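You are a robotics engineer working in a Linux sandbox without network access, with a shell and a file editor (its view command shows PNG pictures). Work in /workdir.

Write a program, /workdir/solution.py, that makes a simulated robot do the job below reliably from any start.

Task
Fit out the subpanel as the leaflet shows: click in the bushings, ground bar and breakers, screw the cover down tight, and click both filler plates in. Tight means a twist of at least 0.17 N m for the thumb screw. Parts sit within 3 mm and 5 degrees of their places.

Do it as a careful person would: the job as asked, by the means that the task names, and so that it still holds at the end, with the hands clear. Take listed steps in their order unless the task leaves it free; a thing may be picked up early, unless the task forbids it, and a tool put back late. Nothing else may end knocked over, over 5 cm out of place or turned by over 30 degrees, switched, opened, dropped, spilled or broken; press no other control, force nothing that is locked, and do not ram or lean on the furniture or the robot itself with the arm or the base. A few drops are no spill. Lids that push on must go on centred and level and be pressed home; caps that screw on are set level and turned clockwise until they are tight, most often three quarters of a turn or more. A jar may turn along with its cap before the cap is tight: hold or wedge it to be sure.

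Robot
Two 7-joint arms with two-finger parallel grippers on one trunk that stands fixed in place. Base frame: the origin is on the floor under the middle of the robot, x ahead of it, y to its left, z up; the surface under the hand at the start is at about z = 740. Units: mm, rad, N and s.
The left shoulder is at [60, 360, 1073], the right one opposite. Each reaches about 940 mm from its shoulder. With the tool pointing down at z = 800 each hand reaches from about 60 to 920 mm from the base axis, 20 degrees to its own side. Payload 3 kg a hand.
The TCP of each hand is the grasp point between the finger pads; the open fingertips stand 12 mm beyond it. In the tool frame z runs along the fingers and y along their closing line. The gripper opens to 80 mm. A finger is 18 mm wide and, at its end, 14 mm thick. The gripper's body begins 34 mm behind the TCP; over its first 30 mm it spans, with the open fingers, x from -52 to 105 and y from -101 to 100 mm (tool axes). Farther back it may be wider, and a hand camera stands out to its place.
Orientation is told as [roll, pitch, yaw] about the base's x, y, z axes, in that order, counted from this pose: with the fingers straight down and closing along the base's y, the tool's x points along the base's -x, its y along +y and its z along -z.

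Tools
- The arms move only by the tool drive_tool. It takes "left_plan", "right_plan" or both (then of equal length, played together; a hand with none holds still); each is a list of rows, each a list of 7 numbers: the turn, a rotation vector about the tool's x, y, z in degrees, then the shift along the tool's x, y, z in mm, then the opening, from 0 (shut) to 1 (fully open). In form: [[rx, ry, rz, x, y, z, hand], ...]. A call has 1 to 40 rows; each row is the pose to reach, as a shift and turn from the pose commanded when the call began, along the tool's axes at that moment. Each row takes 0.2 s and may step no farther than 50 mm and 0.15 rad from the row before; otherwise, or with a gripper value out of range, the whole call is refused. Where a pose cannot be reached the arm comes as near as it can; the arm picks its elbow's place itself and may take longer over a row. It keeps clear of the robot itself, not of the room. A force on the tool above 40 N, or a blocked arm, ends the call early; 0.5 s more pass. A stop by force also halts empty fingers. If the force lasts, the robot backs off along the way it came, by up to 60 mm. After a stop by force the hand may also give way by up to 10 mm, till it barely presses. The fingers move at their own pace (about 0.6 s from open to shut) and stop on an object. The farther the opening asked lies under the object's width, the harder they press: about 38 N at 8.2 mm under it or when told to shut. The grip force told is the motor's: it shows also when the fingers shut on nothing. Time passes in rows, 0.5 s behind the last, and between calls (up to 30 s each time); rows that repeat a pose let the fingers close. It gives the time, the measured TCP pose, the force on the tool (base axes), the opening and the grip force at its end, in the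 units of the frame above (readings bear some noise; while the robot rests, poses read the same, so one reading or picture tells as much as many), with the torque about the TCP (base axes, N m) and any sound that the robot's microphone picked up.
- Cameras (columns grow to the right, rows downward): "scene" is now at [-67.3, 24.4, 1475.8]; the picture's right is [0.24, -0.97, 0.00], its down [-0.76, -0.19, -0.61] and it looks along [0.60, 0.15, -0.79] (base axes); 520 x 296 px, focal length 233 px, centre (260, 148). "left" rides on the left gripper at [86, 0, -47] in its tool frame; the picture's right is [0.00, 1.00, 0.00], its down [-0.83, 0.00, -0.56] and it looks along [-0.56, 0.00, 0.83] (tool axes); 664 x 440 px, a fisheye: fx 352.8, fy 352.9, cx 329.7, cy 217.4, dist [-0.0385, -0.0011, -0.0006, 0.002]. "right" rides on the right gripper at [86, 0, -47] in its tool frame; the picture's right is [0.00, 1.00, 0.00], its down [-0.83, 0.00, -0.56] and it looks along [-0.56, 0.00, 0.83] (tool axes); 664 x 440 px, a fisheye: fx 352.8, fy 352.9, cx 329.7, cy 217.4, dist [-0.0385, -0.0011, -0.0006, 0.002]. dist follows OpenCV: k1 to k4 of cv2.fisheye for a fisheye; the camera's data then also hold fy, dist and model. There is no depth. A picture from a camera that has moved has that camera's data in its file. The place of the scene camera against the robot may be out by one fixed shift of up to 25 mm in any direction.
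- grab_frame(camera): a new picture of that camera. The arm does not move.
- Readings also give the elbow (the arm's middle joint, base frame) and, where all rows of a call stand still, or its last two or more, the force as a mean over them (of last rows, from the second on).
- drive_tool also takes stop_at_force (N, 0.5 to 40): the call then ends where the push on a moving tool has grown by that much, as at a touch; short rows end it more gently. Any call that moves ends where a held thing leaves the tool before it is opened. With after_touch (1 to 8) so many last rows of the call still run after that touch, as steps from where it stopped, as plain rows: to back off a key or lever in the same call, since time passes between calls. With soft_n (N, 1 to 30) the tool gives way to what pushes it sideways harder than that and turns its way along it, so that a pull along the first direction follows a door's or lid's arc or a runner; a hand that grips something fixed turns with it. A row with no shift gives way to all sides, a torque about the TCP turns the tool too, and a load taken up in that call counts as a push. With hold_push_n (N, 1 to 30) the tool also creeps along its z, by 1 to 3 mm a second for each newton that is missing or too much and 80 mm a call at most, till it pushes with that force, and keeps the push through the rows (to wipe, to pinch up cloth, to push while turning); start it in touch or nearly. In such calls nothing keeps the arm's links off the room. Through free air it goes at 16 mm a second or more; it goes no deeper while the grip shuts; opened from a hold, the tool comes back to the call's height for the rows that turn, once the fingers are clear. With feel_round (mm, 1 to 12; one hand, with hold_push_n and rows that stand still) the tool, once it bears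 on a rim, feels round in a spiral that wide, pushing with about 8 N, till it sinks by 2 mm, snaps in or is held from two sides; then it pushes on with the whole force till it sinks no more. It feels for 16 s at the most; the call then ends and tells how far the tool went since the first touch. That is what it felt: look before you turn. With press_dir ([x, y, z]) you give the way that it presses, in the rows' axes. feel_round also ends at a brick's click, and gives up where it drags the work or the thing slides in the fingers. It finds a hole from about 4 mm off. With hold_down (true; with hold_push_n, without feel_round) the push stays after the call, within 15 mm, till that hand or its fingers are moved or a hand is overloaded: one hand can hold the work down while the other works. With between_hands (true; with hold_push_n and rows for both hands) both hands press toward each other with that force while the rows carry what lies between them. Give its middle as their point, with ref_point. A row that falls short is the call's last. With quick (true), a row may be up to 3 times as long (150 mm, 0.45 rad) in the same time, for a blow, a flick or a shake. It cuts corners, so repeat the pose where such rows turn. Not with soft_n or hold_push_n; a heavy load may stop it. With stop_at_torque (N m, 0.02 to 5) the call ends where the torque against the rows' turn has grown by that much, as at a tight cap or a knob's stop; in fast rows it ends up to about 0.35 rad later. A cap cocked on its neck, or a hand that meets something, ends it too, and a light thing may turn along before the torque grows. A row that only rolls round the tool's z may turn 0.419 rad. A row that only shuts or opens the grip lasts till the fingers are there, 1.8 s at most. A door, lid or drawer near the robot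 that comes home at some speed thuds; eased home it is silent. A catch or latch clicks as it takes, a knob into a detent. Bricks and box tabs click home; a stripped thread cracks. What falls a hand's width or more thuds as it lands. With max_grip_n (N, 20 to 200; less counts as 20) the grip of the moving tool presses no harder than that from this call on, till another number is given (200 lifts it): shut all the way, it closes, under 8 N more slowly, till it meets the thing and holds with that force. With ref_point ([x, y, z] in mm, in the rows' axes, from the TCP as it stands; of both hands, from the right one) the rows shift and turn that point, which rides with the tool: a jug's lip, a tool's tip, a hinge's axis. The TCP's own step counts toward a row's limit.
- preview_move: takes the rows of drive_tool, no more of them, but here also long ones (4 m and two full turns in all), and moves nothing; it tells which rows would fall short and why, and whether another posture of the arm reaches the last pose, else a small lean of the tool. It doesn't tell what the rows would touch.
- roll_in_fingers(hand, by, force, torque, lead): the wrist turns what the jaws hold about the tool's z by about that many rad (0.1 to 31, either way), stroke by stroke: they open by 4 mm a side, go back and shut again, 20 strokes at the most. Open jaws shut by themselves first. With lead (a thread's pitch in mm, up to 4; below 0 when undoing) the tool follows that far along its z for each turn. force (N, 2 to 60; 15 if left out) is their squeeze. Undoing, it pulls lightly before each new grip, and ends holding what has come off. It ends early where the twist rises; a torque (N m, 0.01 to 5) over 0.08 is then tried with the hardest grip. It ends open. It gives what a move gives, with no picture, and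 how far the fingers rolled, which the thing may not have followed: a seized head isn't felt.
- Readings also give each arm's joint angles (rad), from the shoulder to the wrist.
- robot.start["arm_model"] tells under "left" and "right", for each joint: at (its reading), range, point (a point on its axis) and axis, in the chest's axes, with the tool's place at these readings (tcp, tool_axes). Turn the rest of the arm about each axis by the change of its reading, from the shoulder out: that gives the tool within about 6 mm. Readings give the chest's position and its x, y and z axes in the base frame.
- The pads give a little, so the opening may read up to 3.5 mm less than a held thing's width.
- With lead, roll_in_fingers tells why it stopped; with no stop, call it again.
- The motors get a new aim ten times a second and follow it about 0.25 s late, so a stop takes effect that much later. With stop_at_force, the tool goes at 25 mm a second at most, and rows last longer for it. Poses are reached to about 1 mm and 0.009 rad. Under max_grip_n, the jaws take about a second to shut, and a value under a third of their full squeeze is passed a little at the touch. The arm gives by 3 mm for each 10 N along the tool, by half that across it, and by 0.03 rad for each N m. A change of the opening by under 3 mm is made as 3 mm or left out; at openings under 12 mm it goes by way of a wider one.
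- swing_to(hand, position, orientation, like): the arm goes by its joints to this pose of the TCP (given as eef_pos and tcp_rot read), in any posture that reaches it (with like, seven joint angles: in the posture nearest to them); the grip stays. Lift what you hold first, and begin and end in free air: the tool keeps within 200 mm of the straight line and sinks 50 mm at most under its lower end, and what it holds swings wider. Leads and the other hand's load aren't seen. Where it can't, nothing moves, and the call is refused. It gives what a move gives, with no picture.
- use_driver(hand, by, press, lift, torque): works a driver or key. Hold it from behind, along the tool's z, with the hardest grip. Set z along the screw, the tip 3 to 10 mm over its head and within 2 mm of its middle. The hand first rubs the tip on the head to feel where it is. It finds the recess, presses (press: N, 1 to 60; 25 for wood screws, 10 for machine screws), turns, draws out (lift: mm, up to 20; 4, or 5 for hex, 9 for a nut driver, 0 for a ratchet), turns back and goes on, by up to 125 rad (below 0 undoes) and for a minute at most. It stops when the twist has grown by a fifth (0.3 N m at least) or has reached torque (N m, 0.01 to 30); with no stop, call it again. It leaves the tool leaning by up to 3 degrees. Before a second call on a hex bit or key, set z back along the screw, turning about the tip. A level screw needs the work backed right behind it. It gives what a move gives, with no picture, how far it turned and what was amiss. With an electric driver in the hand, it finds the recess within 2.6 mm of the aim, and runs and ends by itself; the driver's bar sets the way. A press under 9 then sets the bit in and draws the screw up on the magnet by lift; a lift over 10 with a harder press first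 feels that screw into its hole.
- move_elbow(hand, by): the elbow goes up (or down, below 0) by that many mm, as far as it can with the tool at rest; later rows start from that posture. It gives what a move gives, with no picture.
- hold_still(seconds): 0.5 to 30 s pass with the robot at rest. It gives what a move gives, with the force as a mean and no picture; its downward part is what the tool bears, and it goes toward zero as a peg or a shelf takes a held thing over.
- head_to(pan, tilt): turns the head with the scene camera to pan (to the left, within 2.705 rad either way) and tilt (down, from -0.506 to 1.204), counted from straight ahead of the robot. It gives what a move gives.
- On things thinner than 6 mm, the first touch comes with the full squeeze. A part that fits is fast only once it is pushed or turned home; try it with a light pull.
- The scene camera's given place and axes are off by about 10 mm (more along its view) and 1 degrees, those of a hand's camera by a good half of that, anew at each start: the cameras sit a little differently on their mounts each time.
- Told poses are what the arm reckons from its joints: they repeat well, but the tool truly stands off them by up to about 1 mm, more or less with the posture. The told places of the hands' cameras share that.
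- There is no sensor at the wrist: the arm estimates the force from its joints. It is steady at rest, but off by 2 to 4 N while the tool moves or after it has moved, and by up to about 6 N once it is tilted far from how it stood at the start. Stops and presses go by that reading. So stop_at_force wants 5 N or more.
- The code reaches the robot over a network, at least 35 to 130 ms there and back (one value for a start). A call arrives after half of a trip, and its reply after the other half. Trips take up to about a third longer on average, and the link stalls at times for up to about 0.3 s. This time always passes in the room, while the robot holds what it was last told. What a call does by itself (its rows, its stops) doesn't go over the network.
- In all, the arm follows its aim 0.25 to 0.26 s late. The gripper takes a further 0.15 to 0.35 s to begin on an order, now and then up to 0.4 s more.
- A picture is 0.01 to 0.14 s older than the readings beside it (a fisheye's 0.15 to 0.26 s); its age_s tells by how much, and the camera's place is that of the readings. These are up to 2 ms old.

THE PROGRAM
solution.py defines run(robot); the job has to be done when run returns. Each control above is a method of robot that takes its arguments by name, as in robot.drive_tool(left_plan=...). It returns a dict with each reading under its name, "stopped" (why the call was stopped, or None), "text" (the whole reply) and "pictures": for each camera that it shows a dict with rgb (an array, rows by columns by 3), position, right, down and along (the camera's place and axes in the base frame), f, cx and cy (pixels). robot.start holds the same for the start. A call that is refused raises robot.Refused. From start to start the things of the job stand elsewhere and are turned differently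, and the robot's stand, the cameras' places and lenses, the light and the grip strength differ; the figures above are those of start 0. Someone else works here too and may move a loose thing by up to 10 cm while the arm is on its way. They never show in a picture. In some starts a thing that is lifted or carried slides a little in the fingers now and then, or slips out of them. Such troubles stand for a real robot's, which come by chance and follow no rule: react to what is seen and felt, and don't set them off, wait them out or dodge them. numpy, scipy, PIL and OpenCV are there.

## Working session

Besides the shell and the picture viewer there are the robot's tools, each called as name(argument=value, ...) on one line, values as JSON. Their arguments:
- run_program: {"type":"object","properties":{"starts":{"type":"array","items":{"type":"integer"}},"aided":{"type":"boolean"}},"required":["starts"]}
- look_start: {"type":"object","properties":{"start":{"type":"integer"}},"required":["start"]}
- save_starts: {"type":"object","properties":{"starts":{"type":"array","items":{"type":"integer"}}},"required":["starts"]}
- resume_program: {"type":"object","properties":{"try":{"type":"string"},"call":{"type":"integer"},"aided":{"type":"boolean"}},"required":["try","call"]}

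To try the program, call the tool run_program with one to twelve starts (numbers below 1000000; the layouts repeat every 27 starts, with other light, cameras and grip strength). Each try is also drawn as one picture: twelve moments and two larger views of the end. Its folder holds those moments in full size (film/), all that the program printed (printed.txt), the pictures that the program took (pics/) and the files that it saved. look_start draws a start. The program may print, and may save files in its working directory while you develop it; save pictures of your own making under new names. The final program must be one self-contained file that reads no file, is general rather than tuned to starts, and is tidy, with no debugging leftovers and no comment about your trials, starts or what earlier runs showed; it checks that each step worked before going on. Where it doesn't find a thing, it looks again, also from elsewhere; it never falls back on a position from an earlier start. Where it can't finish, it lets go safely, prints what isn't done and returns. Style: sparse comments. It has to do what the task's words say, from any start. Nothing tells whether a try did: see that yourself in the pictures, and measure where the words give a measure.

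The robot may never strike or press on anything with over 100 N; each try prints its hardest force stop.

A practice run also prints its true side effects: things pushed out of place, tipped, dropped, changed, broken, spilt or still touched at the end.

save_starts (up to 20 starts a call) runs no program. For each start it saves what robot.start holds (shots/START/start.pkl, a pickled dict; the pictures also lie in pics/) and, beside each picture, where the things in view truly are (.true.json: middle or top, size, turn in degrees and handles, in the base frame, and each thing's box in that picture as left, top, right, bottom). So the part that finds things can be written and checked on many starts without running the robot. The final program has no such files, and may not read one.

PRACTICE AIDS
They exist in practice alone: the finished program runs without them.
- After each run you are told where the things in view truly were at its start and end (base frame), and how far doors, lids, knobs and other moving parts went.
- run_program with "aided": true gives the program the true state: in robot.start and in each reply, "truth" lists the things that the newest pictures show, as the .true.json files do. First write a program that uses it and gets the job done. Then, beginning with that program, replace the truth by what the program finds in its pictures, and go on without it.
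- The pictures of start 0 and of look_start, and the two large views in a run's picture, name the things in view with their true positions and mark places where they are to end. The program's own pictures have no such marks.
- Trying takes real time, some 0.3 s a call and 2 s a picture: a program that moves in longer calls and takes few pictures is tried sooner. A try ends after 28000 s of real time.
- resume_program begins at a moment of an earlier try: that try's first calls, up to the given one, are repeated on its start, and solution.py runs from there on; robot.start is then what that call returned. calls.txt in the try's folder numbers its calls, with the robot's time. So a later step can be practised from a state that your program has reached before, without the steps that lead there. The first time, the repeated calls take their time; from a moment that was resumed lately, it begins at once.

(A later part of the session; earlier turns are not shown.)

```bash
cd /workdir; wc -l src/*.py; cat src/d_arm.py
```

```text
   165 src/a_core.py
   219 src/b_models.py
   586 src/c_vision.py
   110 src/d_arm.py
   192 src/e_scene.py
   687 src/f_plan.py
   531 src/g_job.py
  2490 total


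# ---------------------------------------------------------------- arms

class Lost(Trouble):
    """What a hand held has slipped out of it."""

    def __init__(self, arm):
        super().__init__(f"the {arm.thing.name} slipped out of the {arm.side} hand")
        self.arm = arm


class Arm:
    """One arm with its latest readings. Moves are reckoned from the measured pose."""

    def __init__(self, robot, side):
        self.robot, self.side, self.sign = robot, side, 1 if side == "left" else -1
        chest = pose(np.array(robot.start["chest axes"]).T, robot.start["chest position"])
        self.kinematics = Kinematics(robot.start["arm_model"][side], chest)
        self.mount, self.offset, self.gains, self.opening = np.zeros(6), np.zeros(3), np.ones(3), 80.0
        self.thing, self.hold, self.width, self.dangling = None, None, 0.0, False
        self.clicked, self.pops = False, 0
        self.read(robot.start)

    def read(self, reply):
        def value(name):
            return np.array(reply[f"{self.side}_{name}"], float)
        self.T = pose(Rotation.from_euler("xyz", value("tcp_rot")).as_matrix() @ DOWN, value("eef_pos"))
        self.q, self.gap, self.force = value("joint angles"), float(value("finger_gap")), value("wrist_force")
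        self.stopped, self.text = reply.get("stopped"), reply.get("text", "")
        sounds = " ".join(line for line in self.text.splitlines() if "heard" in line)
        self.clicked |= "snap" in sounds or "click" in sounds
        self.pops += sounds.count("pop")
        if self.thing and self.opening == 0 and (not self.holds(self.width) or "left the tool" in self.text):
            raise Lost(self)

    def holds(self, width):
        return max(0.5 * width, width - 5) < self.gap < width + 2.5

    def take_stock(self):
        """After a slip: lets the fingers finish closing, and keeps whatever still hangs in them."""
        thing, self.thing = self.thing, None
        self.read(self.robot.hold_still(seconds=1.0))
        if self.gap > 2:
            self.thing, self.width, self.dangling = thing, self.gap, True

    def send(self, rows, **options):
        """Plays poses given in the tool's present frame."""
        plan = [[*(rotvec(T) / DEG).tolist(), *T[:3, 3].tolist(), float(np.clip(self.opening / 80, 0, 1))] for T in rows]
        self.read(self.robot.drive_tool(**{f"{self.side}_plan": plan}, **options))

    def step(self, move, stride=40.0, **options):
        """A straight move given in the tool's frame; False if something stopped it."""
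        vector = np.r_[rotvec(move), move[:3, 3]]
        count = int(np.ceil(max(np.linalg.norm(vector[3:]) / stride, np.linalg.norm(vector[:3]) / 0.12, 1)))
        self.send([twist(vector * (k + 1) / min(count, 40)) for k in range(min(count, 40))], **options)
        return not self.stopped

    def go(self, goal, stride=40.0, **options):
        return self.step(inv(self.T) @ goal, stride, **options)

    def rise(self, height, stride=40.0, **options):
        return self.go(raised(self.T, height), stride, **options)

    def settle(self, goal):
        for _ in range(3):
            self.go(goal, 25)
            if np.all(np.array(apart(self.T, goal)) < (0.45, 0.005)):
                break

    def lower(self, goal):
        """Goes to a pose with care; False if it met something on the way."""
        for _ in range(2):
            if self.go(goal, 10, stop_at_force=8) or apart(self.T, goal)[0] < 2.5:
                return apart(self.T, goal)[0] < 4
        return False

    def feel(self, depth, force=7):
        """Goes down till it touches, and stays there with a light push. Returns whether it touched."""
        if self.rise(-depth, 1.5, stop_at_force=force):
            return False
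        self.rise(-2.5)
        return True

    def feel_round(self, radius):
        self.send([np.eye(4)] * 2, hold_push_n=10, feel_round=radius, press_dir=(-self.T[2, :3]).tolist())

    def set_fingers(self, opening, **options):
        self.opening = opening
        self.send([np.eye(4)], **options)

    def swing(self, goal, q):
        angles = Rotation.from_matrix(goal[:3, :3] @ DOWN).as_euler("xyz")
        self.read(self.robot.swing_to(hand=self.side, position=goal[:3, 3].tolist(), orientation=angles.tolist(),
                                      like=np.asarray(q).tolist()))

    def look(self):
        self.read(self.robot.hold_still(seconds=0.5))
        picture = self.robot.grab_frame(camera=self.side)["pictures"][self.side]
        picture = dict(picture, position=np.array(picture["position"]) - self.offset)
        return View(picture, self.T, self.gap, self.mount, self.gains)

    def calibrate(self, views):
        self.offset = np.mean([view.told[:3, 3] - (view.tool @ CAMERA)[:3, 3] for view in views], axis=0)
        self.gains = white_balance(views)
        for view in views:
            view.told[:3, 3] -= self.offset
            view.mount(np.zeros(6))
            view.balance(self.gains)
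        self.mount = calibrate(views, Grid((200, -750), (1000, 850), 1.5))[0]
```

```bash
cd /workdir; cat src/g_job.py | head -330
```

```text
# ---------------------------------------------------------------- the job

def view_pose(x, y, height, heading, slant):
    """The tool pose that has the hand's camera at this place, looking that far off the vertical."""
    return (shift(x, y, TABLE_Z + height) @ turn(Z, heading * DEG) @ turn(Y, (34.2 - slant) * DEG) @ pose(DOWN)
            @ shift(-CAMERA[:3, 3]))


CALIBRATION = {
    side: [(370 - 86 * np.cos(a * DEG), y - 86 * np.sin(a * DEG), 167, a, 34.2) for a in (-90, 0, 90, 180)]
    + [(370 + 50 * np.cos(a * DEG), y + 50 * np.sin(a * DEG), 240, a, 0) for a in (135, 45, -45, -135)]
    for side, y in (("left", 100), ("right", 30))}
OVERVIEW = {
    "left": [(570, 100, 330, -90, 5), (780, 80, 410, 180, 5), (820, 300, 410, 180, 0), (800, 520, 400, 180, 10),
             (600, 330, 330, 90, 10), (600, 620, 330, -90, 10), (330, 560, 330, 0, 20), (330, 320, 330, 0, 25)],
    "right": [(330, -80, 330, 30, 20), (570, -100, 330, 90, 10), (790, -90, 410, 180, 5), (850, -280, 410, 180, -5),
              (830, -500, 400, 180, 10), (600, -330, 330, -90, 5), (600, -580, 330, 90, 20), (330, -320, 330, 0, 25),
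              (330, -560, 330, 20, 20)],
}
IN_THE_PADS = [1, 3, 5]     # a held thing can only turn about the closing line and slide along the pads


# How each part goes in: the height over its seat at which it is still free, the height under which it has
# entered, the places to try in the box's frame, and how far to feel round from each.
Entry = collections.namedtuple("Entry", "free entered offsets spiral")
ENTRIES = {
    BUSHING: Entry(12, 3.8, [(0, 0), (0, -2)], 4),
    BAR: Entry(15, 6.5, [(0, 0), (1.4, 0), (-1.4, 0), (0, -1.5), (2.8, -0.7), (-2.8, -0.7), (1.4, -1.5), (-1.4, -1.5)], 0),
    NARROW: Entry(18, 3.0, [(1.2, 0), (2.5, 0)], 3),
    WIDE: Entry(18, 3.0, [(0.8, 0), (2.5, 0)], 3),
    COVER: Entry(18, 2.0, [(-0.5, 0), (-1, 1), (-1, -1)], 3),
    SCREW: Entry(15, 4.0, [(0, 0), (1, 1)], 4),
    FILLER: Entry(12, 3.0, [(0, 0), (1, 0)], 3),
}
# Where fingertips press each part home, and their gap. On a breaker one finger bears, clear of its controls.
TOPS = {
    BUSHING: (shift(0, 0, 23) @ turn(Z, np.pi / 2), 0),
    BAR: (shift(0, 2, 16) @ turn(Z, np.pi / 2), 0),
    NARROW: (shift(0, 9, 55.5), 31),
    WIDE: (shift(0, 9, 55.5), 31),
    FILLER: (shift(0, 0, 22.3), 0),
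}
PATIENCE = 40       # steps in which one more part has to be fitted; troubles and searches count for more


class Job:
    def __init__(self, robot):
        self.robot, self.scene, self.groups = robot, Scene(), seats()
        self.arms = [Arm(robot, side) for side in ("left", "right")]
        self.attempt = None     # the stop that is being tried
        self.banned = []        # sides and tool poses that have led to trouble
        self.unsure = []        # places to look at again
        self.searches = 0

    def other(self, arm):
        return next(a for a in self.arms if a is not arm)

    def planner(self):
        return Planner(self.scene, self.arms, next((a.thing for a in self.arms if a.thing), None), banned=self.banned)

    # ------------------------------------------------------------ getting about

    def swing(self, arm, T, q):
        """Takes an arm to a pose and posture; where a swing is refused, it goes a part of the way straight."""
        def tool_at(posture):
            return arm.kinematics.forward(posture[None])[0][0]

        for _ in range(7):
            way = self.planner().way(arm, q)
            if way is None:
                break
            try:
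                for via in way:
                    arm.swing(T if via is way[-1] else tool_at(via), via)
            except self.robot.Refused:
                part = tool_at(arm.q + (via - arm.q) * min(1, 0.4 / np.abs(via - arm.q).max()))
                if not arm.go(part, 25) or apart(arm.T, part)[0] > 25:
                    break
            if np.all(np.array(apart(arm.T, T)) < (12, 0.1)):
                return
        raise Trouble(f"the {arm.side} arm finds no clear way")

    def park(self, arm):
        T = shift(300, 680 * arm.sign, 1080) @ pose(DOWN)
        if apart(arm.T, T)[0] > 30:
            self.swing(arm, T, arm.kinematics.solve(T)[0][0])

    def travel(self, arm, T, q):
        if np.any(np.array(apart(arm.T, T)) > (3, 0.03)):
            self.park(self.other(arm))
            self.swing(arm, T, q)

    def approach(self, stop):
        self.attempt = stop
        self.travel(stop.arm, stop.before, stop.q)

    def clear_off(self, arm):
        """Lifts a hand, with whatever it holds, well over the work."""
        height = np.clip(TABLE_Z + 170 - arm.T[2, 3], 0, HOVER)
        if height > 5 and self.draw_back(arm, min(25, height) * Z):
            arm.rise(height - min(25, height), 25)

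    def draw_back(self, arm, way):
        """Takes the hand off the work, edging toward the box's middle if it catches there."""
        goal, inward = shift(way) @ arm.T, unit((self.scene.box.middle - arm.T[:3, 3]) * (1, 1, 0))
        for k in range(4):
            if arm.go(shift(2 * k * inward) @ goal, 6, stop_at_force=12 + 4 * k):
                return True
            arm.go(shift(2 * inward - Z) @ arm.T)
        return False

    # ------------------------------------------------------------ looking

    def pictures_from(self, arm, places):
        views = []
        for T, q in places:
            try:
                self.travel(arm, T, q)
            except Trouble:
                continue
            views.append(arm.look())
        return views

    def survey(self):
        """Pictures of the whole table; the first round also shows how the cameras sit."""
        views = []
        for arm in self.arms:
            fresh = not arm.mount.any()
            poses = np.array([view_pose(*place) for place in CALIBRATION[arm.side] * fresh + OVERVIEW[arm.side]])
            postures, found = arm.kinematics.solve(poses)
            mine = self.pictures_from(arm, zip(poses[found], postures[found]))
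            if fresh:
                arm.calibrate(mine)
            views += mine
        if not self.scene.box and not self.scene.find_large(views):
            raise Trouble("the box or its cover is not to be seen")
        self.scene.find_parts(views)
        for place in self.scene.doubtful(views)[:6]:
            if self.scene.lacking():
                self.look_round(place)

    def views_round(self, target):
        planner, views = Planner(self.scene, self.arms), []
        start = 2.4 * self.searches
        for arm in sorted(self.arms, key=lambda a: -a.sign * (target[1] - 20)):
            for radius, height in ((100, 270), (200, 330)):
                for a in start + np.arange(5) * 0.4 * np.pi:
                    eye = target + (radius * np.cos(a), radius * np.sin(a), height)
                    found = len(views) < 5 and planner.viewpoint(arm, eye, target)
                    views += self.pictures_from(arm, [found] if found else [])
            if len(views) >= 3:
                break
        return views

    def look_round(self, place):
        """Looks at a place from several sides and brings the scene up to date there."""
        views = self.views_round(np.r_[place[:2], TABLE_Z])
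        if views:
            self.scene.find_parts(views, place)
        self.note("look", None, None, self.scene.lacking(), shift(place))

    def search(self):
        self.searches += 1
        self.survey()

    def note(self, *_):
        pass

    # ------------------------------------------------------------ handling

    def grip(self, thing, stop, goal):
        arm = stop.arm
        error = inv(arm.T) @ goal
        arm.set_fingers(0)
        if not arm.holds(stop.width):
            self.note("miss", None, None, arm.gap, error)
            arm.set_fingers(stop.opening)
            raise Trouble(f"the {arm.side} hand did not get hold of the {thing.name}")
        slid = np.zeros(6)
        slid[IN_THE_PADS] = np.r_[rotvec(error), error[:3, 3]][IN_THE_PADS]
        arm.thing, arm.hold, arm.width, arm.dangling = thing, twist(slid) @ stop.hold, stop.width, False

    def release(self, arm, opening):
        arm.thing.T = arm.T @ arm.hold
        arm.thing = None
        arm.set_fingers(opening)

    def go_down_to(self, thing, stop):
        """Brings the fingers down beside a thing, by a last look from over it. Returns the tool's pose, or
        None if the look calls for a new plan."""
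        arm, planned, name = stop.arm, thing.T, thing.name
        self.approach(stop)
        arm.opening = stop.opening
        arm.go(stop.before)
        seen = self.scene.confirm(thing, [arm.look()])
        if seen is False:
            raise Trouble(f"the {name} is not where it was")
        self.note("pick", thing, thing.T, thing.share, inv(planned) @ thing.T)
        upright_and_round = thing.shape.round and abs(planned[2, 2]) > 0.9 and thing.T[2, 2] * planned[2, 2] > 0
        goal = (shift((thing.T - planned)[:3, 3]) if upright_and_round else thing.T @ inv(planned)) @ stop.T
        if thing.name != name or np.any(np.array(apart(goal, stop.T)) > (3.5, 0.08)):
            return None
        arm.go(raised(goal, 85), 25)
        if not arm.lower(goal) and (stop.end is None or apart(arm.T, goal)[0] > 6):
            self.note("met", None, None, arm.force, inv(goal) @ arm.T)
            raise Trouble(f"the {arm.side} hand met something on its way to the {name}")
        return goal

    def pick(self, thing, stop):
        goal = self.go_down_to(thing, stop)
        if goal is None:
            return False
        self.grip(thing, stop, goal)
        self.scene.loose.remove(thing)
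        stop.arm.rise(15, 5)
        stop.arm.rise(HOVER - 15, 25)
        if stop.arm.stopped:
            raise Trouble(f"the {thing.name} caught on something")
        return True

    def push(self, thing, stop):
        arm, way = stop.arm, (stop.end - stop.T)[:3, 3]
        if self.go_down_to(thing, stop) is None:
            return
        self.unsure.append(thing.middle + way)
        self.scene.loose.remove(thing)
        if arm.stopped:
            arm.rise(1.5)
        arm.go(shift(way) @ arm.T, 5, stop_at_force=10)
        self.note("pushed", None, None, arm.stopped, inv(stop.end) @ arm.T)
        arm.go(shift(-4 * unit(way)) @ arm.T)
        self.clear_off(arm)

    def put_down(self, stop):
        arm, thing = stop.arm, stop.arm.thing
        self.approach(stop)
        if arm.T[2, 3] > stop.T[2, 3] + 85:
            arm.go(raised(stop.T, 85), 25)
        if arm.T[2, 3] > stop.T[2, 3] + 14 and not arm.lower(raised(stop.T, 14)):
            if arm.T[2, 3] > stop.T[2, 3] + 30 and not arm.dangling or not arm.stopped:
                raise Trouble(f"the {thing.name} met something on its way down")
        else:
            arm.rise(-16, 1.5, stop_at_force=5)
        self.note("down", None, None, arm.T[2, 3] - stop.T[2, 3], inv(stop.T) @ arm.T)
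        self.release(arm, stop.opening)
        thing.T = thing.shape.settled(stop.T @ stop.hold, TABLE_Z)
        self.scene.loose.append(thing)
        if arm.T[2, 3] > stop.T[2, 3] + 5:
            self.unsure.append(thing.middle)
        arm.rise(30, 8)
        arm.rise(HOVER - 30)

    def pass_over(self, give, take):
        giver, taker, thing = give.arm, take.arm, give.arm.thing
        self.attempt = give
        self.travel(giver, give.T, give.q)
        giver.settle(give.T)
        self.swing(taker, take.before, take.q)
        taker.opening = take.opening
        goal = giver.T @ giver.hold @ inv(take.hold)
        try:
            taker.settle(goal @ shift(0, 0, -45))
            if not taker.lower(goal):
                raise Trouble("the hands met in passing")
            self.grip(thing, take, goal)
        except Trouble:
            taker.go(take.before, 15)
            self.park(taker)
            raise
        self.release(giver, give.opening)
        giver.step(shift(0, 0, -25), 8)
        giver.step(shift(0, 0, -75))
        self.park(giver)
        taker.step(shift(0, 0, -30), 10)

    # ------------------------------------------------------------ fitting

    def enter(self, arm, goal):
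        """Feels the held part into its seat. Those that are gripped deep enough are clicked in at once."""
        shape, axes = arm.thing.shape, self.scene.box.T[:3, :2]
        entry = ENTRIES[shape]
        beside = shift(axes @ (3 if shape in (NARROW, WIDE) else 0, 0)) @ goal
        arm.go(raised(beside, 80), 25)
        if not arm.lower(raised(beside, entry.free + 4)) and arm.T[2, 3] - goal[2, 3] > entry.free + 12:
            return False
        for offset in entry.offsets:
            arm.settle(shift(*(axes @ offset)[:2], max(entry.free, arm.T[2, 3] - goal[2, 3] - 2)) @ goal)
            arm.feel(arm.T[2, 3] - goal[2, 3] + 4)
            self.note("feel", arm.thing, None, arm.T[2, 3] - goal[2, 3], shift((arm.T - goal)[:3, 3] @ self.scene.box.T[:3, :3]))
            for _ in range(2 * bool(entry.spiral)):
                if arm.T[2, 3] - goal[2, 3] > entry.entered and not arm.clicked:
                    arm.feel_round(entry.spiral)
                    self.note("round", arm.thing, None, arm.T[2, 3] - goal[2, 3], shift((arm.T - goal)[:3, 3] @ self.scene.box.T[:3, :3]))
            height = arm.T[2, 3] - goal[2, 3]
            if shape in (NARROW, WIDE, FILLER):
                if height < 13 and self.press(arm) and arm.T[2, 3] - goal[2, 3] < 10:
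                    return True
            elif height < entry.entered:
                return True
            arm.go(raised(arm.T, max(goal[2, 3] + entry.free - arm.T[2, 3], 0) + 5), 5)
        return False

    def press(self, arm, forces=(30, 36)):
        """Pushes down till something clicks, harder if need be. Returns whether it did."""
        for force in forces:
            arm.rise(-force / 2.2 - 3, 1.5, stop_at_force=force)
            self.note("press", None, None, arm.clicked, arm.T)
            if arm.clicked:
                break
        return arm.clicked

    def install(self, stop):
        arm, thing, seat = stop.arm, stop.arm.thing, stop.seat
        self.approach(stop)
        arm.clicked = False
        if not self.enter(arm, stop.T):
            raise Trouble(f"the {thing.name} does not go into {seat.place}")
        arm.rise(1.5)
        self.release(arm, stop.width + (3.5 if seat.shape is BUSHING else 6))
        felt = (thing.T - self.scene.box.T @ seat.home)[:3, 3] * (1, 1, 0) * (seat.shape is SCREW)
        thing.T = shift(felt) @ self.scene.box.T @ seat.home
        seat.tries, seat.thing, seat.done = 0, thing, arm.clicked and seat.shape in (NARROW, WIDE, FILLER, BUSHING)
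        self.scene.fitted.append(thing)
        self.draw_back(arm, -30 * arm.T[:3, 2] if seat.shape is BAR else 30 * Z)
        if seat.done or seat.shape in (BAR, SCREW):
            self.clear_off(arm)

    def touch(self, T, gap=0):
```

```bash
cd /workdir; cat src/g_job.py | tail -n +331
```

```text
        """Lets the fingertips down on a place, closing along its y. Returns the arm and the height it feels."""
        stop = self.planner().above(np.array([T @ from_above(0, flip=flip) for flip in (0, 1)]))
        if not stop:
            raise Trouble("no hand reaches a part to press it")
        arm = stop.arm
        if np.abs(stop.q - arm.q).max() > 0.7 or np.linalg.norm((arm.T - stop.T)[:2, 3]) > 25:
            for each in self.arms:
                self.clear_off(each)
            self.approach(stop)
        arm.go(raised(stop.T, 50), 25)
        arm.set_fingers(gap)
        arm.clicked = False
        if arm.lower(raised(stop.T, 12)):
            arm.feel(18)
        self.note("touch", None, None, arm.T[2, 3] - stop.T[2, 3], arm.T)
        return arm, arm.T[2, 3] - stop.T[2, 3]

    def press_home(self, seat):
        """Presses on a part in its seat. Returns whether it clicked, or else lies as low as it should."""
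        place, gap = TOPS[seat.shape]
        arm, height = self.touch(seat.thing.T @ place, gap)
        top = arm.T[2, 3] - height
        if -3 < height < 9:
            self.press(arm, (30,) if seat.done else (30, 36))
        home = abs(arm.T[2, 3] - top) < (3 if arm.clicked or seat.done else 1)
        self.draw_back(arm, 25 * Z)
        self.clear_off(arm)
        return home

    def lies_flat(self, seat):
        for x, y in ((-120, -75), (-120, 75), (120, 75), (120, -75)):
            arm, height = self.touch(seat.thing.T @ shift(x, y, 10))
            self.clear_off(arm)
            if abs(height) > 3:
                return False
        return True

    def screw_down(self, seat):
        """Turns a screw that stands in its hole till it is tight. Returns whether it is."""
        stop = self.planner().above(seat.thing.T @ SCREW.alike @ from_above(27), rolling=True)
        if not stop:
            raise Trouble(f"no hand reaches the screw in {seat.place}")
        arm = stop.arm
        self.approach(stop)
        arm.opening = 38
        arm.go(raised(stop.T, 40), 25)
        arm.settle(raised(stop.T, 15))
        if not arm.lower(stop.T):
            raise Trouble("the fingers met the screw")
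        for _ in range(4):
            arm.read(self.robot.roll_in_fingers(hand=arm.side, by=20, torque=0.22, lead=1.0))
            if arm.stopped:
                break
        tight = "torque" in (arm.stopped or "")
        self.note("roll", None, None, (arm.stopped, arm.T[2, 3] - stop.T[2, 3]), arm.T)
        arm.set_fingers(0)
        tight &= arm.holds(24)
        arm.send([turn(Z, 0.03 * k) for k in range(1, 16)], stop_at_torque=0.35)
        self.note("twist", None, None, (arm.stopped, arm.gap, [l for l in arm.text.splitlines() if arm.side + "_wrist_torque" in l]), arm.T)
        arm.set_fingers(38)
        self.clear_off(arm)
        return tight

    def finish(self, seat):
        """Makes a part fast that has been set into its seat; one that won't is loose again."""
        seat.done = {SCREW: self.screw_down, COVER: self.lies_flat}.get(seat.shape, self.press_home)(seat)
        seat.tries = 0 if seat.done else seat.tries + 1
        if seat.tries > 1:
            thing, seat.thing = seat.thing, None
            self.scene.fitted.remove(thing)
            self.unsure.append(thing.middle)
        if not seat.done:
            raise Trouble(f"the {seat.name} is not fast in {seat.place}")

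    def press_again(self):
        """Something has come out of its catch: presses the parts in reach, the latest first, till it is back."""
        filled = [seat for group in self.groups for seat in group if seat.done]
        covered = any(seat.shape is COVER for seat in filled)
        pops = sum(arm.pops for arm in self.arms)
        for seat in sorted(filled, key=lambda s: -self.scene.fitted.index(s.thing)):
            if pops > 0 and seat.shape in TOPS and not (covered and seat.shape in (BUSHING, BAR)):
                self.arms[0].clicked = self.arms[1].clicked = False
                self.finish(seat)
                pops -= any(arm.clicked for arm in self.arms)
        for arm in self.arms:
            arm.pops = 0

    # ------------------------------------------------------------ the order of work

    def advance(self, group):
        """Takes one part a step on its way into one of a group's free seats."""
        for banned, margin in ((self.banned, 1.0), (self.banned, 0.4), ([], 1.0), ([], 0.4)):
            choice = choose(self.scene, self.arms, group, banned, margin)
            if choice:
                self.banned = banned
                break
        else:
            self.unsure += [t.middle for t in self.scene.loose if t.name == group[0].name][:1]
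            raise Trouble(f"no hand can get at a {group[0].name}")
        thing, stop, hindered = choice
        arm = stop.arm
        self.unsure.append(thing.middle)
        picked = self.pick(thing, stop) if stop.end is None else self.push(thing, stop)
        self.unsure.pop(0)
        if not picked:
            return
        planner = self.planner()
        if hindered:
            stop = planner.to_table(arm, arm.hold, arm.width, away=hindered.middle)
        else:
            stop = planner.onward(arm, arm.hold, arm.width, group)
        if isinstance(stop, tuple):
            self.pass_over(*stop)
            arm = self.other(arm)
            stop = planner.onward(arm, arm.hold, arm.width, group, passed=True)
        if not stop:
            raise Trouble(f"there is nowhere to take the {thing.name}")
        (self.install if stop.seat else self.put_down)(stop)

    def mend(self):
        """Empties the hands and looks again wherever things may have moved."""
        for arm in self.arms:
            if arm.thing:
                stop = self.planner().nearest_place(arm)
                if not stop or stop.before is not arm.T:
                    self.clear_off(arm)
                stop = stop or self.planner().to_table(arm, arm.hold, arm.width)
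                if not stop:
                    raise Trouble(f"there is nowhere to set the {arm.thing.name} down")
                self.put_down(stop)
                self.scene.loose.pop()
                self.unsure.append(stop.T[:3, 3])
        while self.unsure:
            for arm in self.arms:
                self.clear_off(arm)
            place = self.unsure[-1]
            self.unsure = [p for p in self.unsure if np.linalg.norm((p - place)[:2]) > 70]
            self.look_round(place)

    def step(self):
        """Does the next thing that the job needs. Returns False when there is nothing left to do."""
        self.attempt = None
        self.mend()
        group = next(([s for s in group if not s.done] for group in self.groups if not all(s.done for s in group)), [])
        started = [seat for seat in group if seat.thing]
        if not self.scene.box:
            self.survey()
        elif started:
            self.finish(started[0])
        elif any(arm.pops for arm in self.arms):
            self.press_again()
        elif not group:
            return False
        elif group[0].name in self.scene.lacking() and (self.searches < 2 or all(t.name != group[0].name for t in self.scene.loose)):
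            self.search()
        else:
            self.advance(group)
        return True

    def run(self):
        best, patience = 0, PATIENCE
        while patience > 0:
            try:
                searches = self.searches
                if not self.step():
                    break
                patience -= 1 + 7 * (self.searches - searches)
            except Lost as lost:
                print(lost)
                lost.arm.take_stock()
                self.unsure.append(lost.arm.T[:3, 3])
                patience -= 1
            except Trouble as trouble:
                print(trouble)
                if self.attempt:
                    self.banned = self.banned[-9:] + [(self.attempt.arm.side, self.attempt.T)]
                patience -= 3
            if sum(seat.done for group in self.groups for seat in group) > best:
                best, patience, self.searches, self.banned = best + 1, PATIENCE, 0, []
        self.withdraw()
        for seat in itertools.chain(*self.groups):
            if not seat.done:
                print(f"not done: {seat.name} in {seat.place}")

    def withdraw(self):
        """Lets go of everything and takes the hands clear."""
        self.unsure = []
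        for arm in self.arms * 2:
            try:
                if arm.thing:
                    self.mend()
                self.clear_off(arm)
                self.park(arm)
            except Lost:
                arm.thing = None
            except Trouble as trouble:
                print(trouble)


def run(robot):
    Job(robot).run()
```

```bash
cd /workdir; cat src/e_scene.py; cat hooks.py; cat build.py; cat f.sh
```

```text
# ---------------------------------------------------------------- the scene

class Relief:
    """Heights above the table, over a grid."""

    def __init__(self, grid, heights=None):
        self.grid = grid
        self.heights = np.zeros(grid.shape, np.float32) if heights is None else heights.astype(np.float32)

    def add(self, solids, T):
        for solid in solids:
            corners = (apply(T, solid.corners)[:, :2] - self.grid.low) / self.grid.cell
            low = np.clip(np.floor(corners.min(0)).astype(int), 0, self.grid.shape)
            high = np.clip(np.ceil(corners.max(0)).astype(int) + 1, 0, self.grid.shape)
            window = np.s_[low[0]:high[0], low[1]:high[1]]
            xy = np.moveaxis(np.mgrid[window], 0, -1) * self.grid.cell + self.grid.low
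            enter, leave = solid.span(apply(inv(T), np.insert(xy, 2, TABLE_Z, axis=2)), T[2, :3])
            self.heights[window] = np.maximum(self.heights[window], np.where(enter < leave, leave, 0))
        return self

    def with_things(self, things):
        for thing in things:
            self.add([s for s in thing.shape.body if s.look != "hole"], thing.T)
        return self

    def on(self, grid):
        rows, columns = (np.rint(np.arange(n) * grid.cell / self.grid.cell).astype(int).clip(0, m - 1)
                         for n, m in zip(grid.shape, self.grid.shape))
        return Relief(grid, self.heights[np.ix_(rows, columns)])

    def widened(self, margin, rise=0.7):
        n = 2 * int(np.ceil(margin / self.grid.cell)) + 1
        disc = np.hypot(*(np.indices((n, n)) - n // 2)) <= n / 2
        heights = np.where(self.heights > 0, self.heights + rise * margin, 0).astype(np.float32)
        return Relief(self.grid, cv2.dilate(heights, disc.astype(np.uint8)))

    def clearance(self, points):
        """How far the lowest of each set of points stands above the relief."""
        return (points[..., 2] - TABLE_Z - self.grid.read(self.heights, points)).min(-1)

    def under(self, poses, points):
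        """The clearance of the points in each of many poses."""
        parts = np.array_split(poses, len(poses) * len(points) // 200000 + 1)
        return np.concatenate([self.clearance(apply(part, points)) for part in parts])


FINE, TABLE, COARSE = (Grid((190, -760), (1100, 860), cell) for cell in (1, 2, 4))
HOLDER = slab(101, 18, (0, 20))


def find_holder(views):
    """The wooden screw holder, which differs from the table only in being lighter."""
    grid = Grid(TABLE.low, (1000, 640), 4)
    _, light = votes(views, grid.points(TABLE_Z + 20),
                     lambda view: (view.valid, view.looks["table"] & (view.image.sum(2) > 420)))
    cells = Grid((-120, -120), (120, 120), grid.cell).points(10)
    best, found = 0.45, None
    for yaw in np.arange(0, 180, 3) * DEG:
        depth = HOLDER.depth(apply(turn(Z, -yaw), cells))
        inside, rim = depth < 0, (depth > 3) & (depth < 14)
        scores = cv2.filter2D(light.astype(np.float32), -1, np.float32(inside / inside.sum() - rim / rim.sum()))
        if scores.max() > best:
            best = scores.max()
            found = shift(*grid.place(*np.unravel_index(scores.argmax(), scores.shape)), TABLE_Z) @ turn(Z, yaw)
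    return found


class Scene:
    """What stands where: the box, the loose things, those already fitted, and other obstacles."""

    def __init__(self):
        self.box, self.loose, self.fitted = None, [], []
        self.fixed = Relief(TABLE, np.clip(2 * (TABLE.points(0)[..., 0] - 790), 75, 280))
        self.open = np.ones(TABLE.shape, bool)

    @property
    def things(self):
        return [self.box] * bool(self.box) + self.fitted + self.loose

    def find_large(self, views):
        """Finds the box and the cover, and takes whatever else hides much of the table as an obstacle."""
        grid = Grid((230, -560), (950, 850), 5)
        found = detect(views, grid, [BOX, COVER], [], np.ones(grid.shape, bool))
        box, cover = (max((t for t in found if t.shape is shape), key=lambda t: t.share, default=None)
                      for shape in (BOX, COVER))
        if not box or not cover:
            return False
        self.box, self.loose = box, [cover]
        taken = taken_by([cover], views)
        box.T = max((box.T, box.T @ turn(Z, np.pi)), key=lambda T: fit(BOX, T, views_of(taken, box), reaches=(2,))[1])
        polish(box, views, [cover])
        _, bare, dark = votes(views, TABLE.points(TABLE_Z),
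                              lambda view: (view.valid, view.looks["table"], view.looks["dark"]))
        hidden = (bare < 0.3) & (Relief(TABLE).with_things(self.things).heights == 0)
        large = cv2.morphologyEx(np.pad(hidden, 20, mode="edge").astype(np.uint8), cv2.MORPH_OPEN, np.ones((55, 55)))
        large = large[20:-20, 20:-20] > 0
        large |= grow(large, 14) & grow(grow(hidden & (dark < 0.5), -3), 3)
        self.open = ~grow(large, 3) & (np.hypot(*(np.abs(TABLE.points(0)[..., :2]) - (60, 360)).T).T < 930)
        # The leaflet leans back from its front edge; other things at the back are no taller than a carton.
        front = cv2.morphologyEx(large.astype(np.uint8), cv2.MORPH_OPEN, np.ones((1, 150))) > 0
        behind = np.cumsum(large, axis=0) * TABLE.cell
        sloping = (front & (behind < 50)).any(0)
        self.fixed = Relief(TABLE, large * np.clip(2 * behind + 12, np.where(sloping, 0, 95), np.where(sloping, 280, 110)))
        holder = find_holder(views)
        if holder is not None:
            self.fixed.add([HOLDER], holder)
        return True

    def backed(self, views, things, look):
        """The views with the cover, and the open box, as ground for things of a look to stand out from."""
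        covered = any(t.shape is COVER for t in self.fitted)
        for ground in things:
            if ground.shape is COVER or ground.shape is BOX and look == "pale" and not covered:
                views = [view.against(ground, things, look) for view in views]
        return views

    def confirm(self, thing, views, aside=False):
        """Fits a thing to new views. Returns whether they bear it out, or None if they hardly show it."""
        others = [t for t in self.things if t is not thing]
        if any(t.spans(thing.middle) for t in others if t.shape in (BOX, COVER)):
            views = self.backed(views, others, thing.shape.look)
        seen_in = views_of(taken_by(others, views), thing)
        if not seen_in:
            return None
        T, share = fit(thing.shape, thing.T, seen_in, reaches=(6, 4, 2.5, 1.5))
        _, new, bare = agreement(thing.shape, T, seen_in)
        if share < 0.45 or new < 0.45 or bare > 0.13:
            return None if aside and bare < 0.1 else False
        thing.T, thing.share = T, max(share, 0.51)
        inspect(thing, seen_in)
        return True

    def find_parts(self, views, centre=None, radius=170):
        """Checks the loose things and looks for those that lack, everywhere or round a place."""
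        low, high = np.array((210, -700)), np.array((1010, 700))
        if centre is not None:
            low, high = np.maximum(low, centre[:2] - radius), np.minimum(high, centre[:2] + radius)
        for thing in list(self.loose):
            if np.all((low < thing.middle[:2]) & (thing.middle[:2] < high)):
                aside = centre is not None and np.linalg.norm((thing.middle - centre)[:2]) > 110
                if thing.share <= 0.5 or self.confirm(thing, views, aside) is False:
                    self.loose.remove(thing)
        lacking = self.lacking()
        if COVER.name in lacking:
            grid = Grid(low - 100, high + 150, 5)
            self.loose += detect(views, grid, [COVER], self.things, np.ones(grid.shape, bool))[:1]
        if lacking:
            grid = Grid(low, high, 2)
            self.loose += detect(views, grid, PARTS, self.things, TABLE.read(self.open, grid.points(0)))
        for name, count in NEEDED.items():
            alike = sorted((t for t in self.things if t.name == name), key=lambda t: (t in self.loose, -t.share))
            for thing in alike[count:]:
                thing.share = min(thing.share, 0.5)
        for shape in PARTS if centre is not None else ():
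            if any(SHAPES[name] is shape for name in self.lacking()):
                self.find_stray(views, Grid(low, high, 3), shape)
        if not self.lacking():
            self.loose = [t for t in self.loose if t.share > 0.5]

    def find_stray(self, views, grid, shape):
        sure = [t for t in self.things if t.share > 0.5]
        stray = detect_stray(self.backed(views, sure, shape.look), grid, shape, sure, TABLE.read(self.open, grid.points(0)),
                             self.fixed.on(FINE).with_things(sure))
        if stray:
            rivals = [t for t in self.loose if t.share <= 0.5 and t.overlaps(stray)]
            if all(t.share < stray.share for t in rivals):
                self.loose = [t for t in self.loose if t not in rivals] + [stray]

    def lacking(self):
        """The names of the parts that are neither fitted nor found."""
        have = collections.Counter(t.name for t in self.things if t.share > 0.5)
        return list((NEEDED - have).elements())

    def doubtful(self, views):
        """Places that want a closer look: poor fits, and table that no view has shown and no thing explains."""
        _, bare = votes(views, TABLE.points(TABLE_Z + 6), lambda view: (view.valid, view.looks["table"]))
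        sure = [t for t in self.things if t.share > 0.5]
        explained = Relief(TABLE).with_things(sure).widened(2).heights > 0
        hidden = grow(grow((bare < 0.25) & grow(self.open, -8) & ~explained, -2), 2)
        hidden[:25], hidden[-50:], hidden[:, :60], hidden[:, -90:] = False, False, False, False
        labels, count = ndimage.label(hidden)
        blobs = sorted((TABLE.points(TABLE_Z)[labels == k + 1] for k in range(count)), key=len, reverse=True)
        return [t.middle for t in self.loose if t.share <= 0.5] + [b.mean(0) for b in blobs if len(b) > 25]


BREAKERS = [("orange", WIDE, (0, 1)), ("green", WIDE, (2, 3)), ("red", NARROW, (4,)), ("yellow", NARROW, (5,)),
            ("blue", NARROW, (6,)), ("red", NARROW, (7,)), ("yellow", NARROW, (8,)), ("blue", NARROW, (9,))]
KIT = ([(f"{colour} {shape.name}", shape) for colour, shape, _ in BREAKERS]
       + [(shape.name, shape) for shape in [BUSHING, SCREW] * 4 + [BAR, COVER] + [FILLER] * 2])
SHAPES, NEEDED = dict(KIT), collections.Counter(name for name, _ in KIT)


# ---- development hooks
import pickle, time, traceback, zlib, base64, os
np.set_printoptions(precision=1, suppress=True, linewidth=170)
QUIET = False; LOG = []; STATE = {'calls': 0, 'pics': 0, 'truth': [], 'time': 0}
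class Proxy:
    def __init__(self, robot): self._r = robot; self.start = robot.start; self.Refused = robot.Refused
    def __getattr__(self, name):
        def call(**k):
            STATE['calls'] += 1
            try: r = getattr(self._r, name)(**k)
            except self._r.Refused as e:
                STATE['calls'] -= 1; QUIET or print('   refused', name, str(e)[:60], k.get('hand'), np.array(k.get('position', [])), np.array(k.get('like', []))); raise
            STATE['time'] = r.get('time', STATE['time']); STATE['text'] = r['text']
            if name == 'grab_frame': STATE['truth'] = r.get('truth') or []
            for l in r['text'].splitlines():
                if 'heard' in l or 'out of reach' in l or 'stopped' in l and 'as much as was asked' not in l: print(f'      [{STATE["calls"]}] {name}', l.split('; the commanded')[0][:150], np.array(r[k['hand'] + '_eef_pos']) if 'hand' in k else '')
            return r
        return call
_look = Arm.look
def look(self):
    v = _look(self); STATE['pics'] += 1; STATE['view'] = v
    LOG.append(dict(kind='view', n=STATE['pics'], call=STATE['calls'], side=self.side, told=v.told.copy(), tool=v.tool, gap=v.gap, mount=self.mount, focal=v.focal, centre=v.centre, dist=v.dist, gains=self.gains))
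    return v
Arm.look = look
def pack(t): return (t.shape.name, t.T.copy(), t.colour, t.share)
def note(self, tag, thing, T, value, E):
    txt = f'   [{STATE["calls"]}|{STATE["pics"]}] {tag} {value if not isinstance(value, float) else round(value, 2)} '
    txt += f'{E[:3, 3]} {rotvec(E) / DEG}' if tag not in ('press', 'touch', 'roll', 'twist') else f'{apply(inv(self.scene.box.T), E[:3, 3])}'
    if T is not None:
        LOG.append(dict(kind='fit', tag=tag, n=STATE['pics'], shape=thing.shape.name, T=T, before=thing.T.copy(), E=E, things=[pack(t) for t in self.scene.things if t is not thing]))
        if STATE['truth'] and tag != 'box':
            m = apply(T, thing.shape.middle); u = min(STATE['truth'], key=lambda u: np.linalg.norm(u['centre'] - m)); txt += f' truth-est {u["centre"] - m} tilt {u["tilt"]}'
    print(txt[:230] if tag not in ('roll', 'twist') else txt)
Job.note = note
def dump(job):
    sc = job.scene; names = [[s.place + s.name for s in g if not s.done] for g in job.groups]
    return dict(box=pack(sc.box), loose=[pack(t) for t in sc.loose], fitted=[pack(t) for t in sc.fitted], fixed=sc.fixed.heights.astype(np.float16), open=np.packbits(sc.open), groups=names,
                arms=[(a.mount, a.offset, a.opening, a.gains) for a in job.arms], calls=STATE['calls'])
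def restore(job, d):
    SH = {s.name: s for s in PARTS + [BOX, COVER]}; mk = lambda p: Thing(SH[p[0]], p[1], p[2], p[3]); sc = job.scene
    sc.box, sc.loose, sc.fitted = mk(d['box']), [mk(p) for p in d['loose']], [mk(p) for p in d['fitted']]
    sc.fixed = Relief(TABLE, d['fixed']); sc.open = np.unpackbits(d['open'])[:sc.open.size].reshape(TABLE.shape) > 0
    keep = sum(d['groups'], []); job.groups = [g for g in ([s for s in g if s.place + s.name in keep] for g in job.groups) if g]
    for a, (m, o, g, *w) in zip(job.arms, d['arms']): a.mount, a.offset, a.opening, a.gains = m, o, g, (w or [np.ones(3)])[0]
    STATE['calls'] = d['calls']
class Done(BaseException): pass
_advance = Job.advance
def advance(self, group):
    LOG.append(dict(kind='state', **dump(self)))
    STATE['steps'] = STATE.get('steps', 0) + 1
    if STATE['steps'] > STEPS or group[0].shape.name == UNTIL: raise Done
    print(f'== call {STATE["calls"]} t={STATE["time"]:.0f} wall={time.time() - STATE["t0"]:.0f}', group[0].name)
    _advance(self, group)
Job.advance = advance
def wrap(name):
    f = getattr(Job, name)
    def g(self, *a, **k):
        st = [s for s in a if isinstance(s, Stop)][-1]
        print(f'  {name}', a[0].name if name in ('pick', 'push') else '', st.arm.side, st.T[:3, 3].round(), 'tilt', int(np.arccos(np.clip(-st.T[2, 2], -1, 1)) / DEG), 'w', st.width, st.seat.place if st.seat else '' if st.end is None else (st.opening, (st.end - st.T)[:3, 3]))
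        return f(self, *a, **k)
    setattr(Job, name, g)
for n in ('pick', 'push', 'put_down', 'pass_over', 'install'): wrap(n)
def make_job(robot):
    STATE['t0'] = time.time(); d = None
    if RESUME and robot.start['time'] > 1:
        res = pickle.loads(zlib.decompress(base64.b64decode(RESUME))); d = res[min(res, key=lambda t: abs(t - robot.start['time']))]
        robot.start.setdefault('arm_model', d['arm_model'])
    job = Job(Proxy(robot))
    if d: restore(job, d)
    if SKIP: job.groups = [g for g in job.groups if g[0].shape.name not in SKIP]
    return job
def main(job): job.run()
def run(robot):
    job = make_job(robot)
    try: main(job)
    except Done: pass
    except Exception: traceback.print_exc(file=__import__('sys').stdout)
    print('END call', STATE['calls'], 't', STATE['time'], 'wall', round(time.time() - STATE['t0']), 'MB', __import__('resource').getrusage(0).ru_maxrss // 1024)
    pickle.dump(LOG, open('log.pkl', 'wb'))

_print = print
def print(*a, **k):
    import io
    b = io.StringIO(); _print(*a, file=b); line = b.getvalue(); open('full.txt', 'a').write(line)
    if not line.startswith(('  ', '==')) or line.startswith('  File'): _print(f'{STATE["calls"]}', line, end='')
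"""build.py [steps=N] [until=shape] [skip=a,b] [resume=try:call] | final"""
import sys,glob,pickle,zlib,base64
src=''.join(open(f).read() for f in sorted(glob.glob('/workdir/src/*.py')))
o=dict(a.split('=') for a in sys.argv[1:] if '=' in a)
if 'final' not in sys.argv:
    res=None
    if 'resume' in o:
        res={}
        for r in o['resume'].split(','):
            t,c=r.split(':'); dr=glob.glob(f'/workdir/runs/{t}*')[0]; d=[e for e in pickle.load(open(dr+'/log.pkl','rb')) if e['kind']=='state' and e['calls']==int(c)][0]
            d['arm_model']=pickle.load(open(f"/workdir/shots/{int(dr.split('start')[1].split('_')[0])%27}/start.pkl",'rb'))['arm_model']
            res[[float(l.split()[1]) for l in open(dr+'/calls.txt') if l.split()[0]==c][0]]=d
        res=base64.b64encode(zlib.compress(pickle.dumps(res))).decode()
    src+=open('/workdir/hooks.py').read()+f"\nSTEPS={o.get('steps',999)}; UNTIL={o.get('until')!r}; SKIP={o.get('skip','').split(',')!r}; RESUME={res!r}\n"
open('/workdir/solution.py','w').write(src); compile(src,'s','exec'); print(len(src.splitlines()),'lines')
#!/bin/bash
# f.sh run from to
grep -v -E '^  File|^    [a-z~^]|^ *~' /workdir/runs/$1*/full.txt | awk -v a=$2 -v b=$3 '{ if (match($0,/^ *\[[0-9]+/)) {c=substr($0,RSTART,RLENGTH); gsub(/[^0-9]/,"",c); c=c+0} else if ($1=="==") c=$3+0; if (c>=a && c<=b) print }' | cut -c1-${4:-150}
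```

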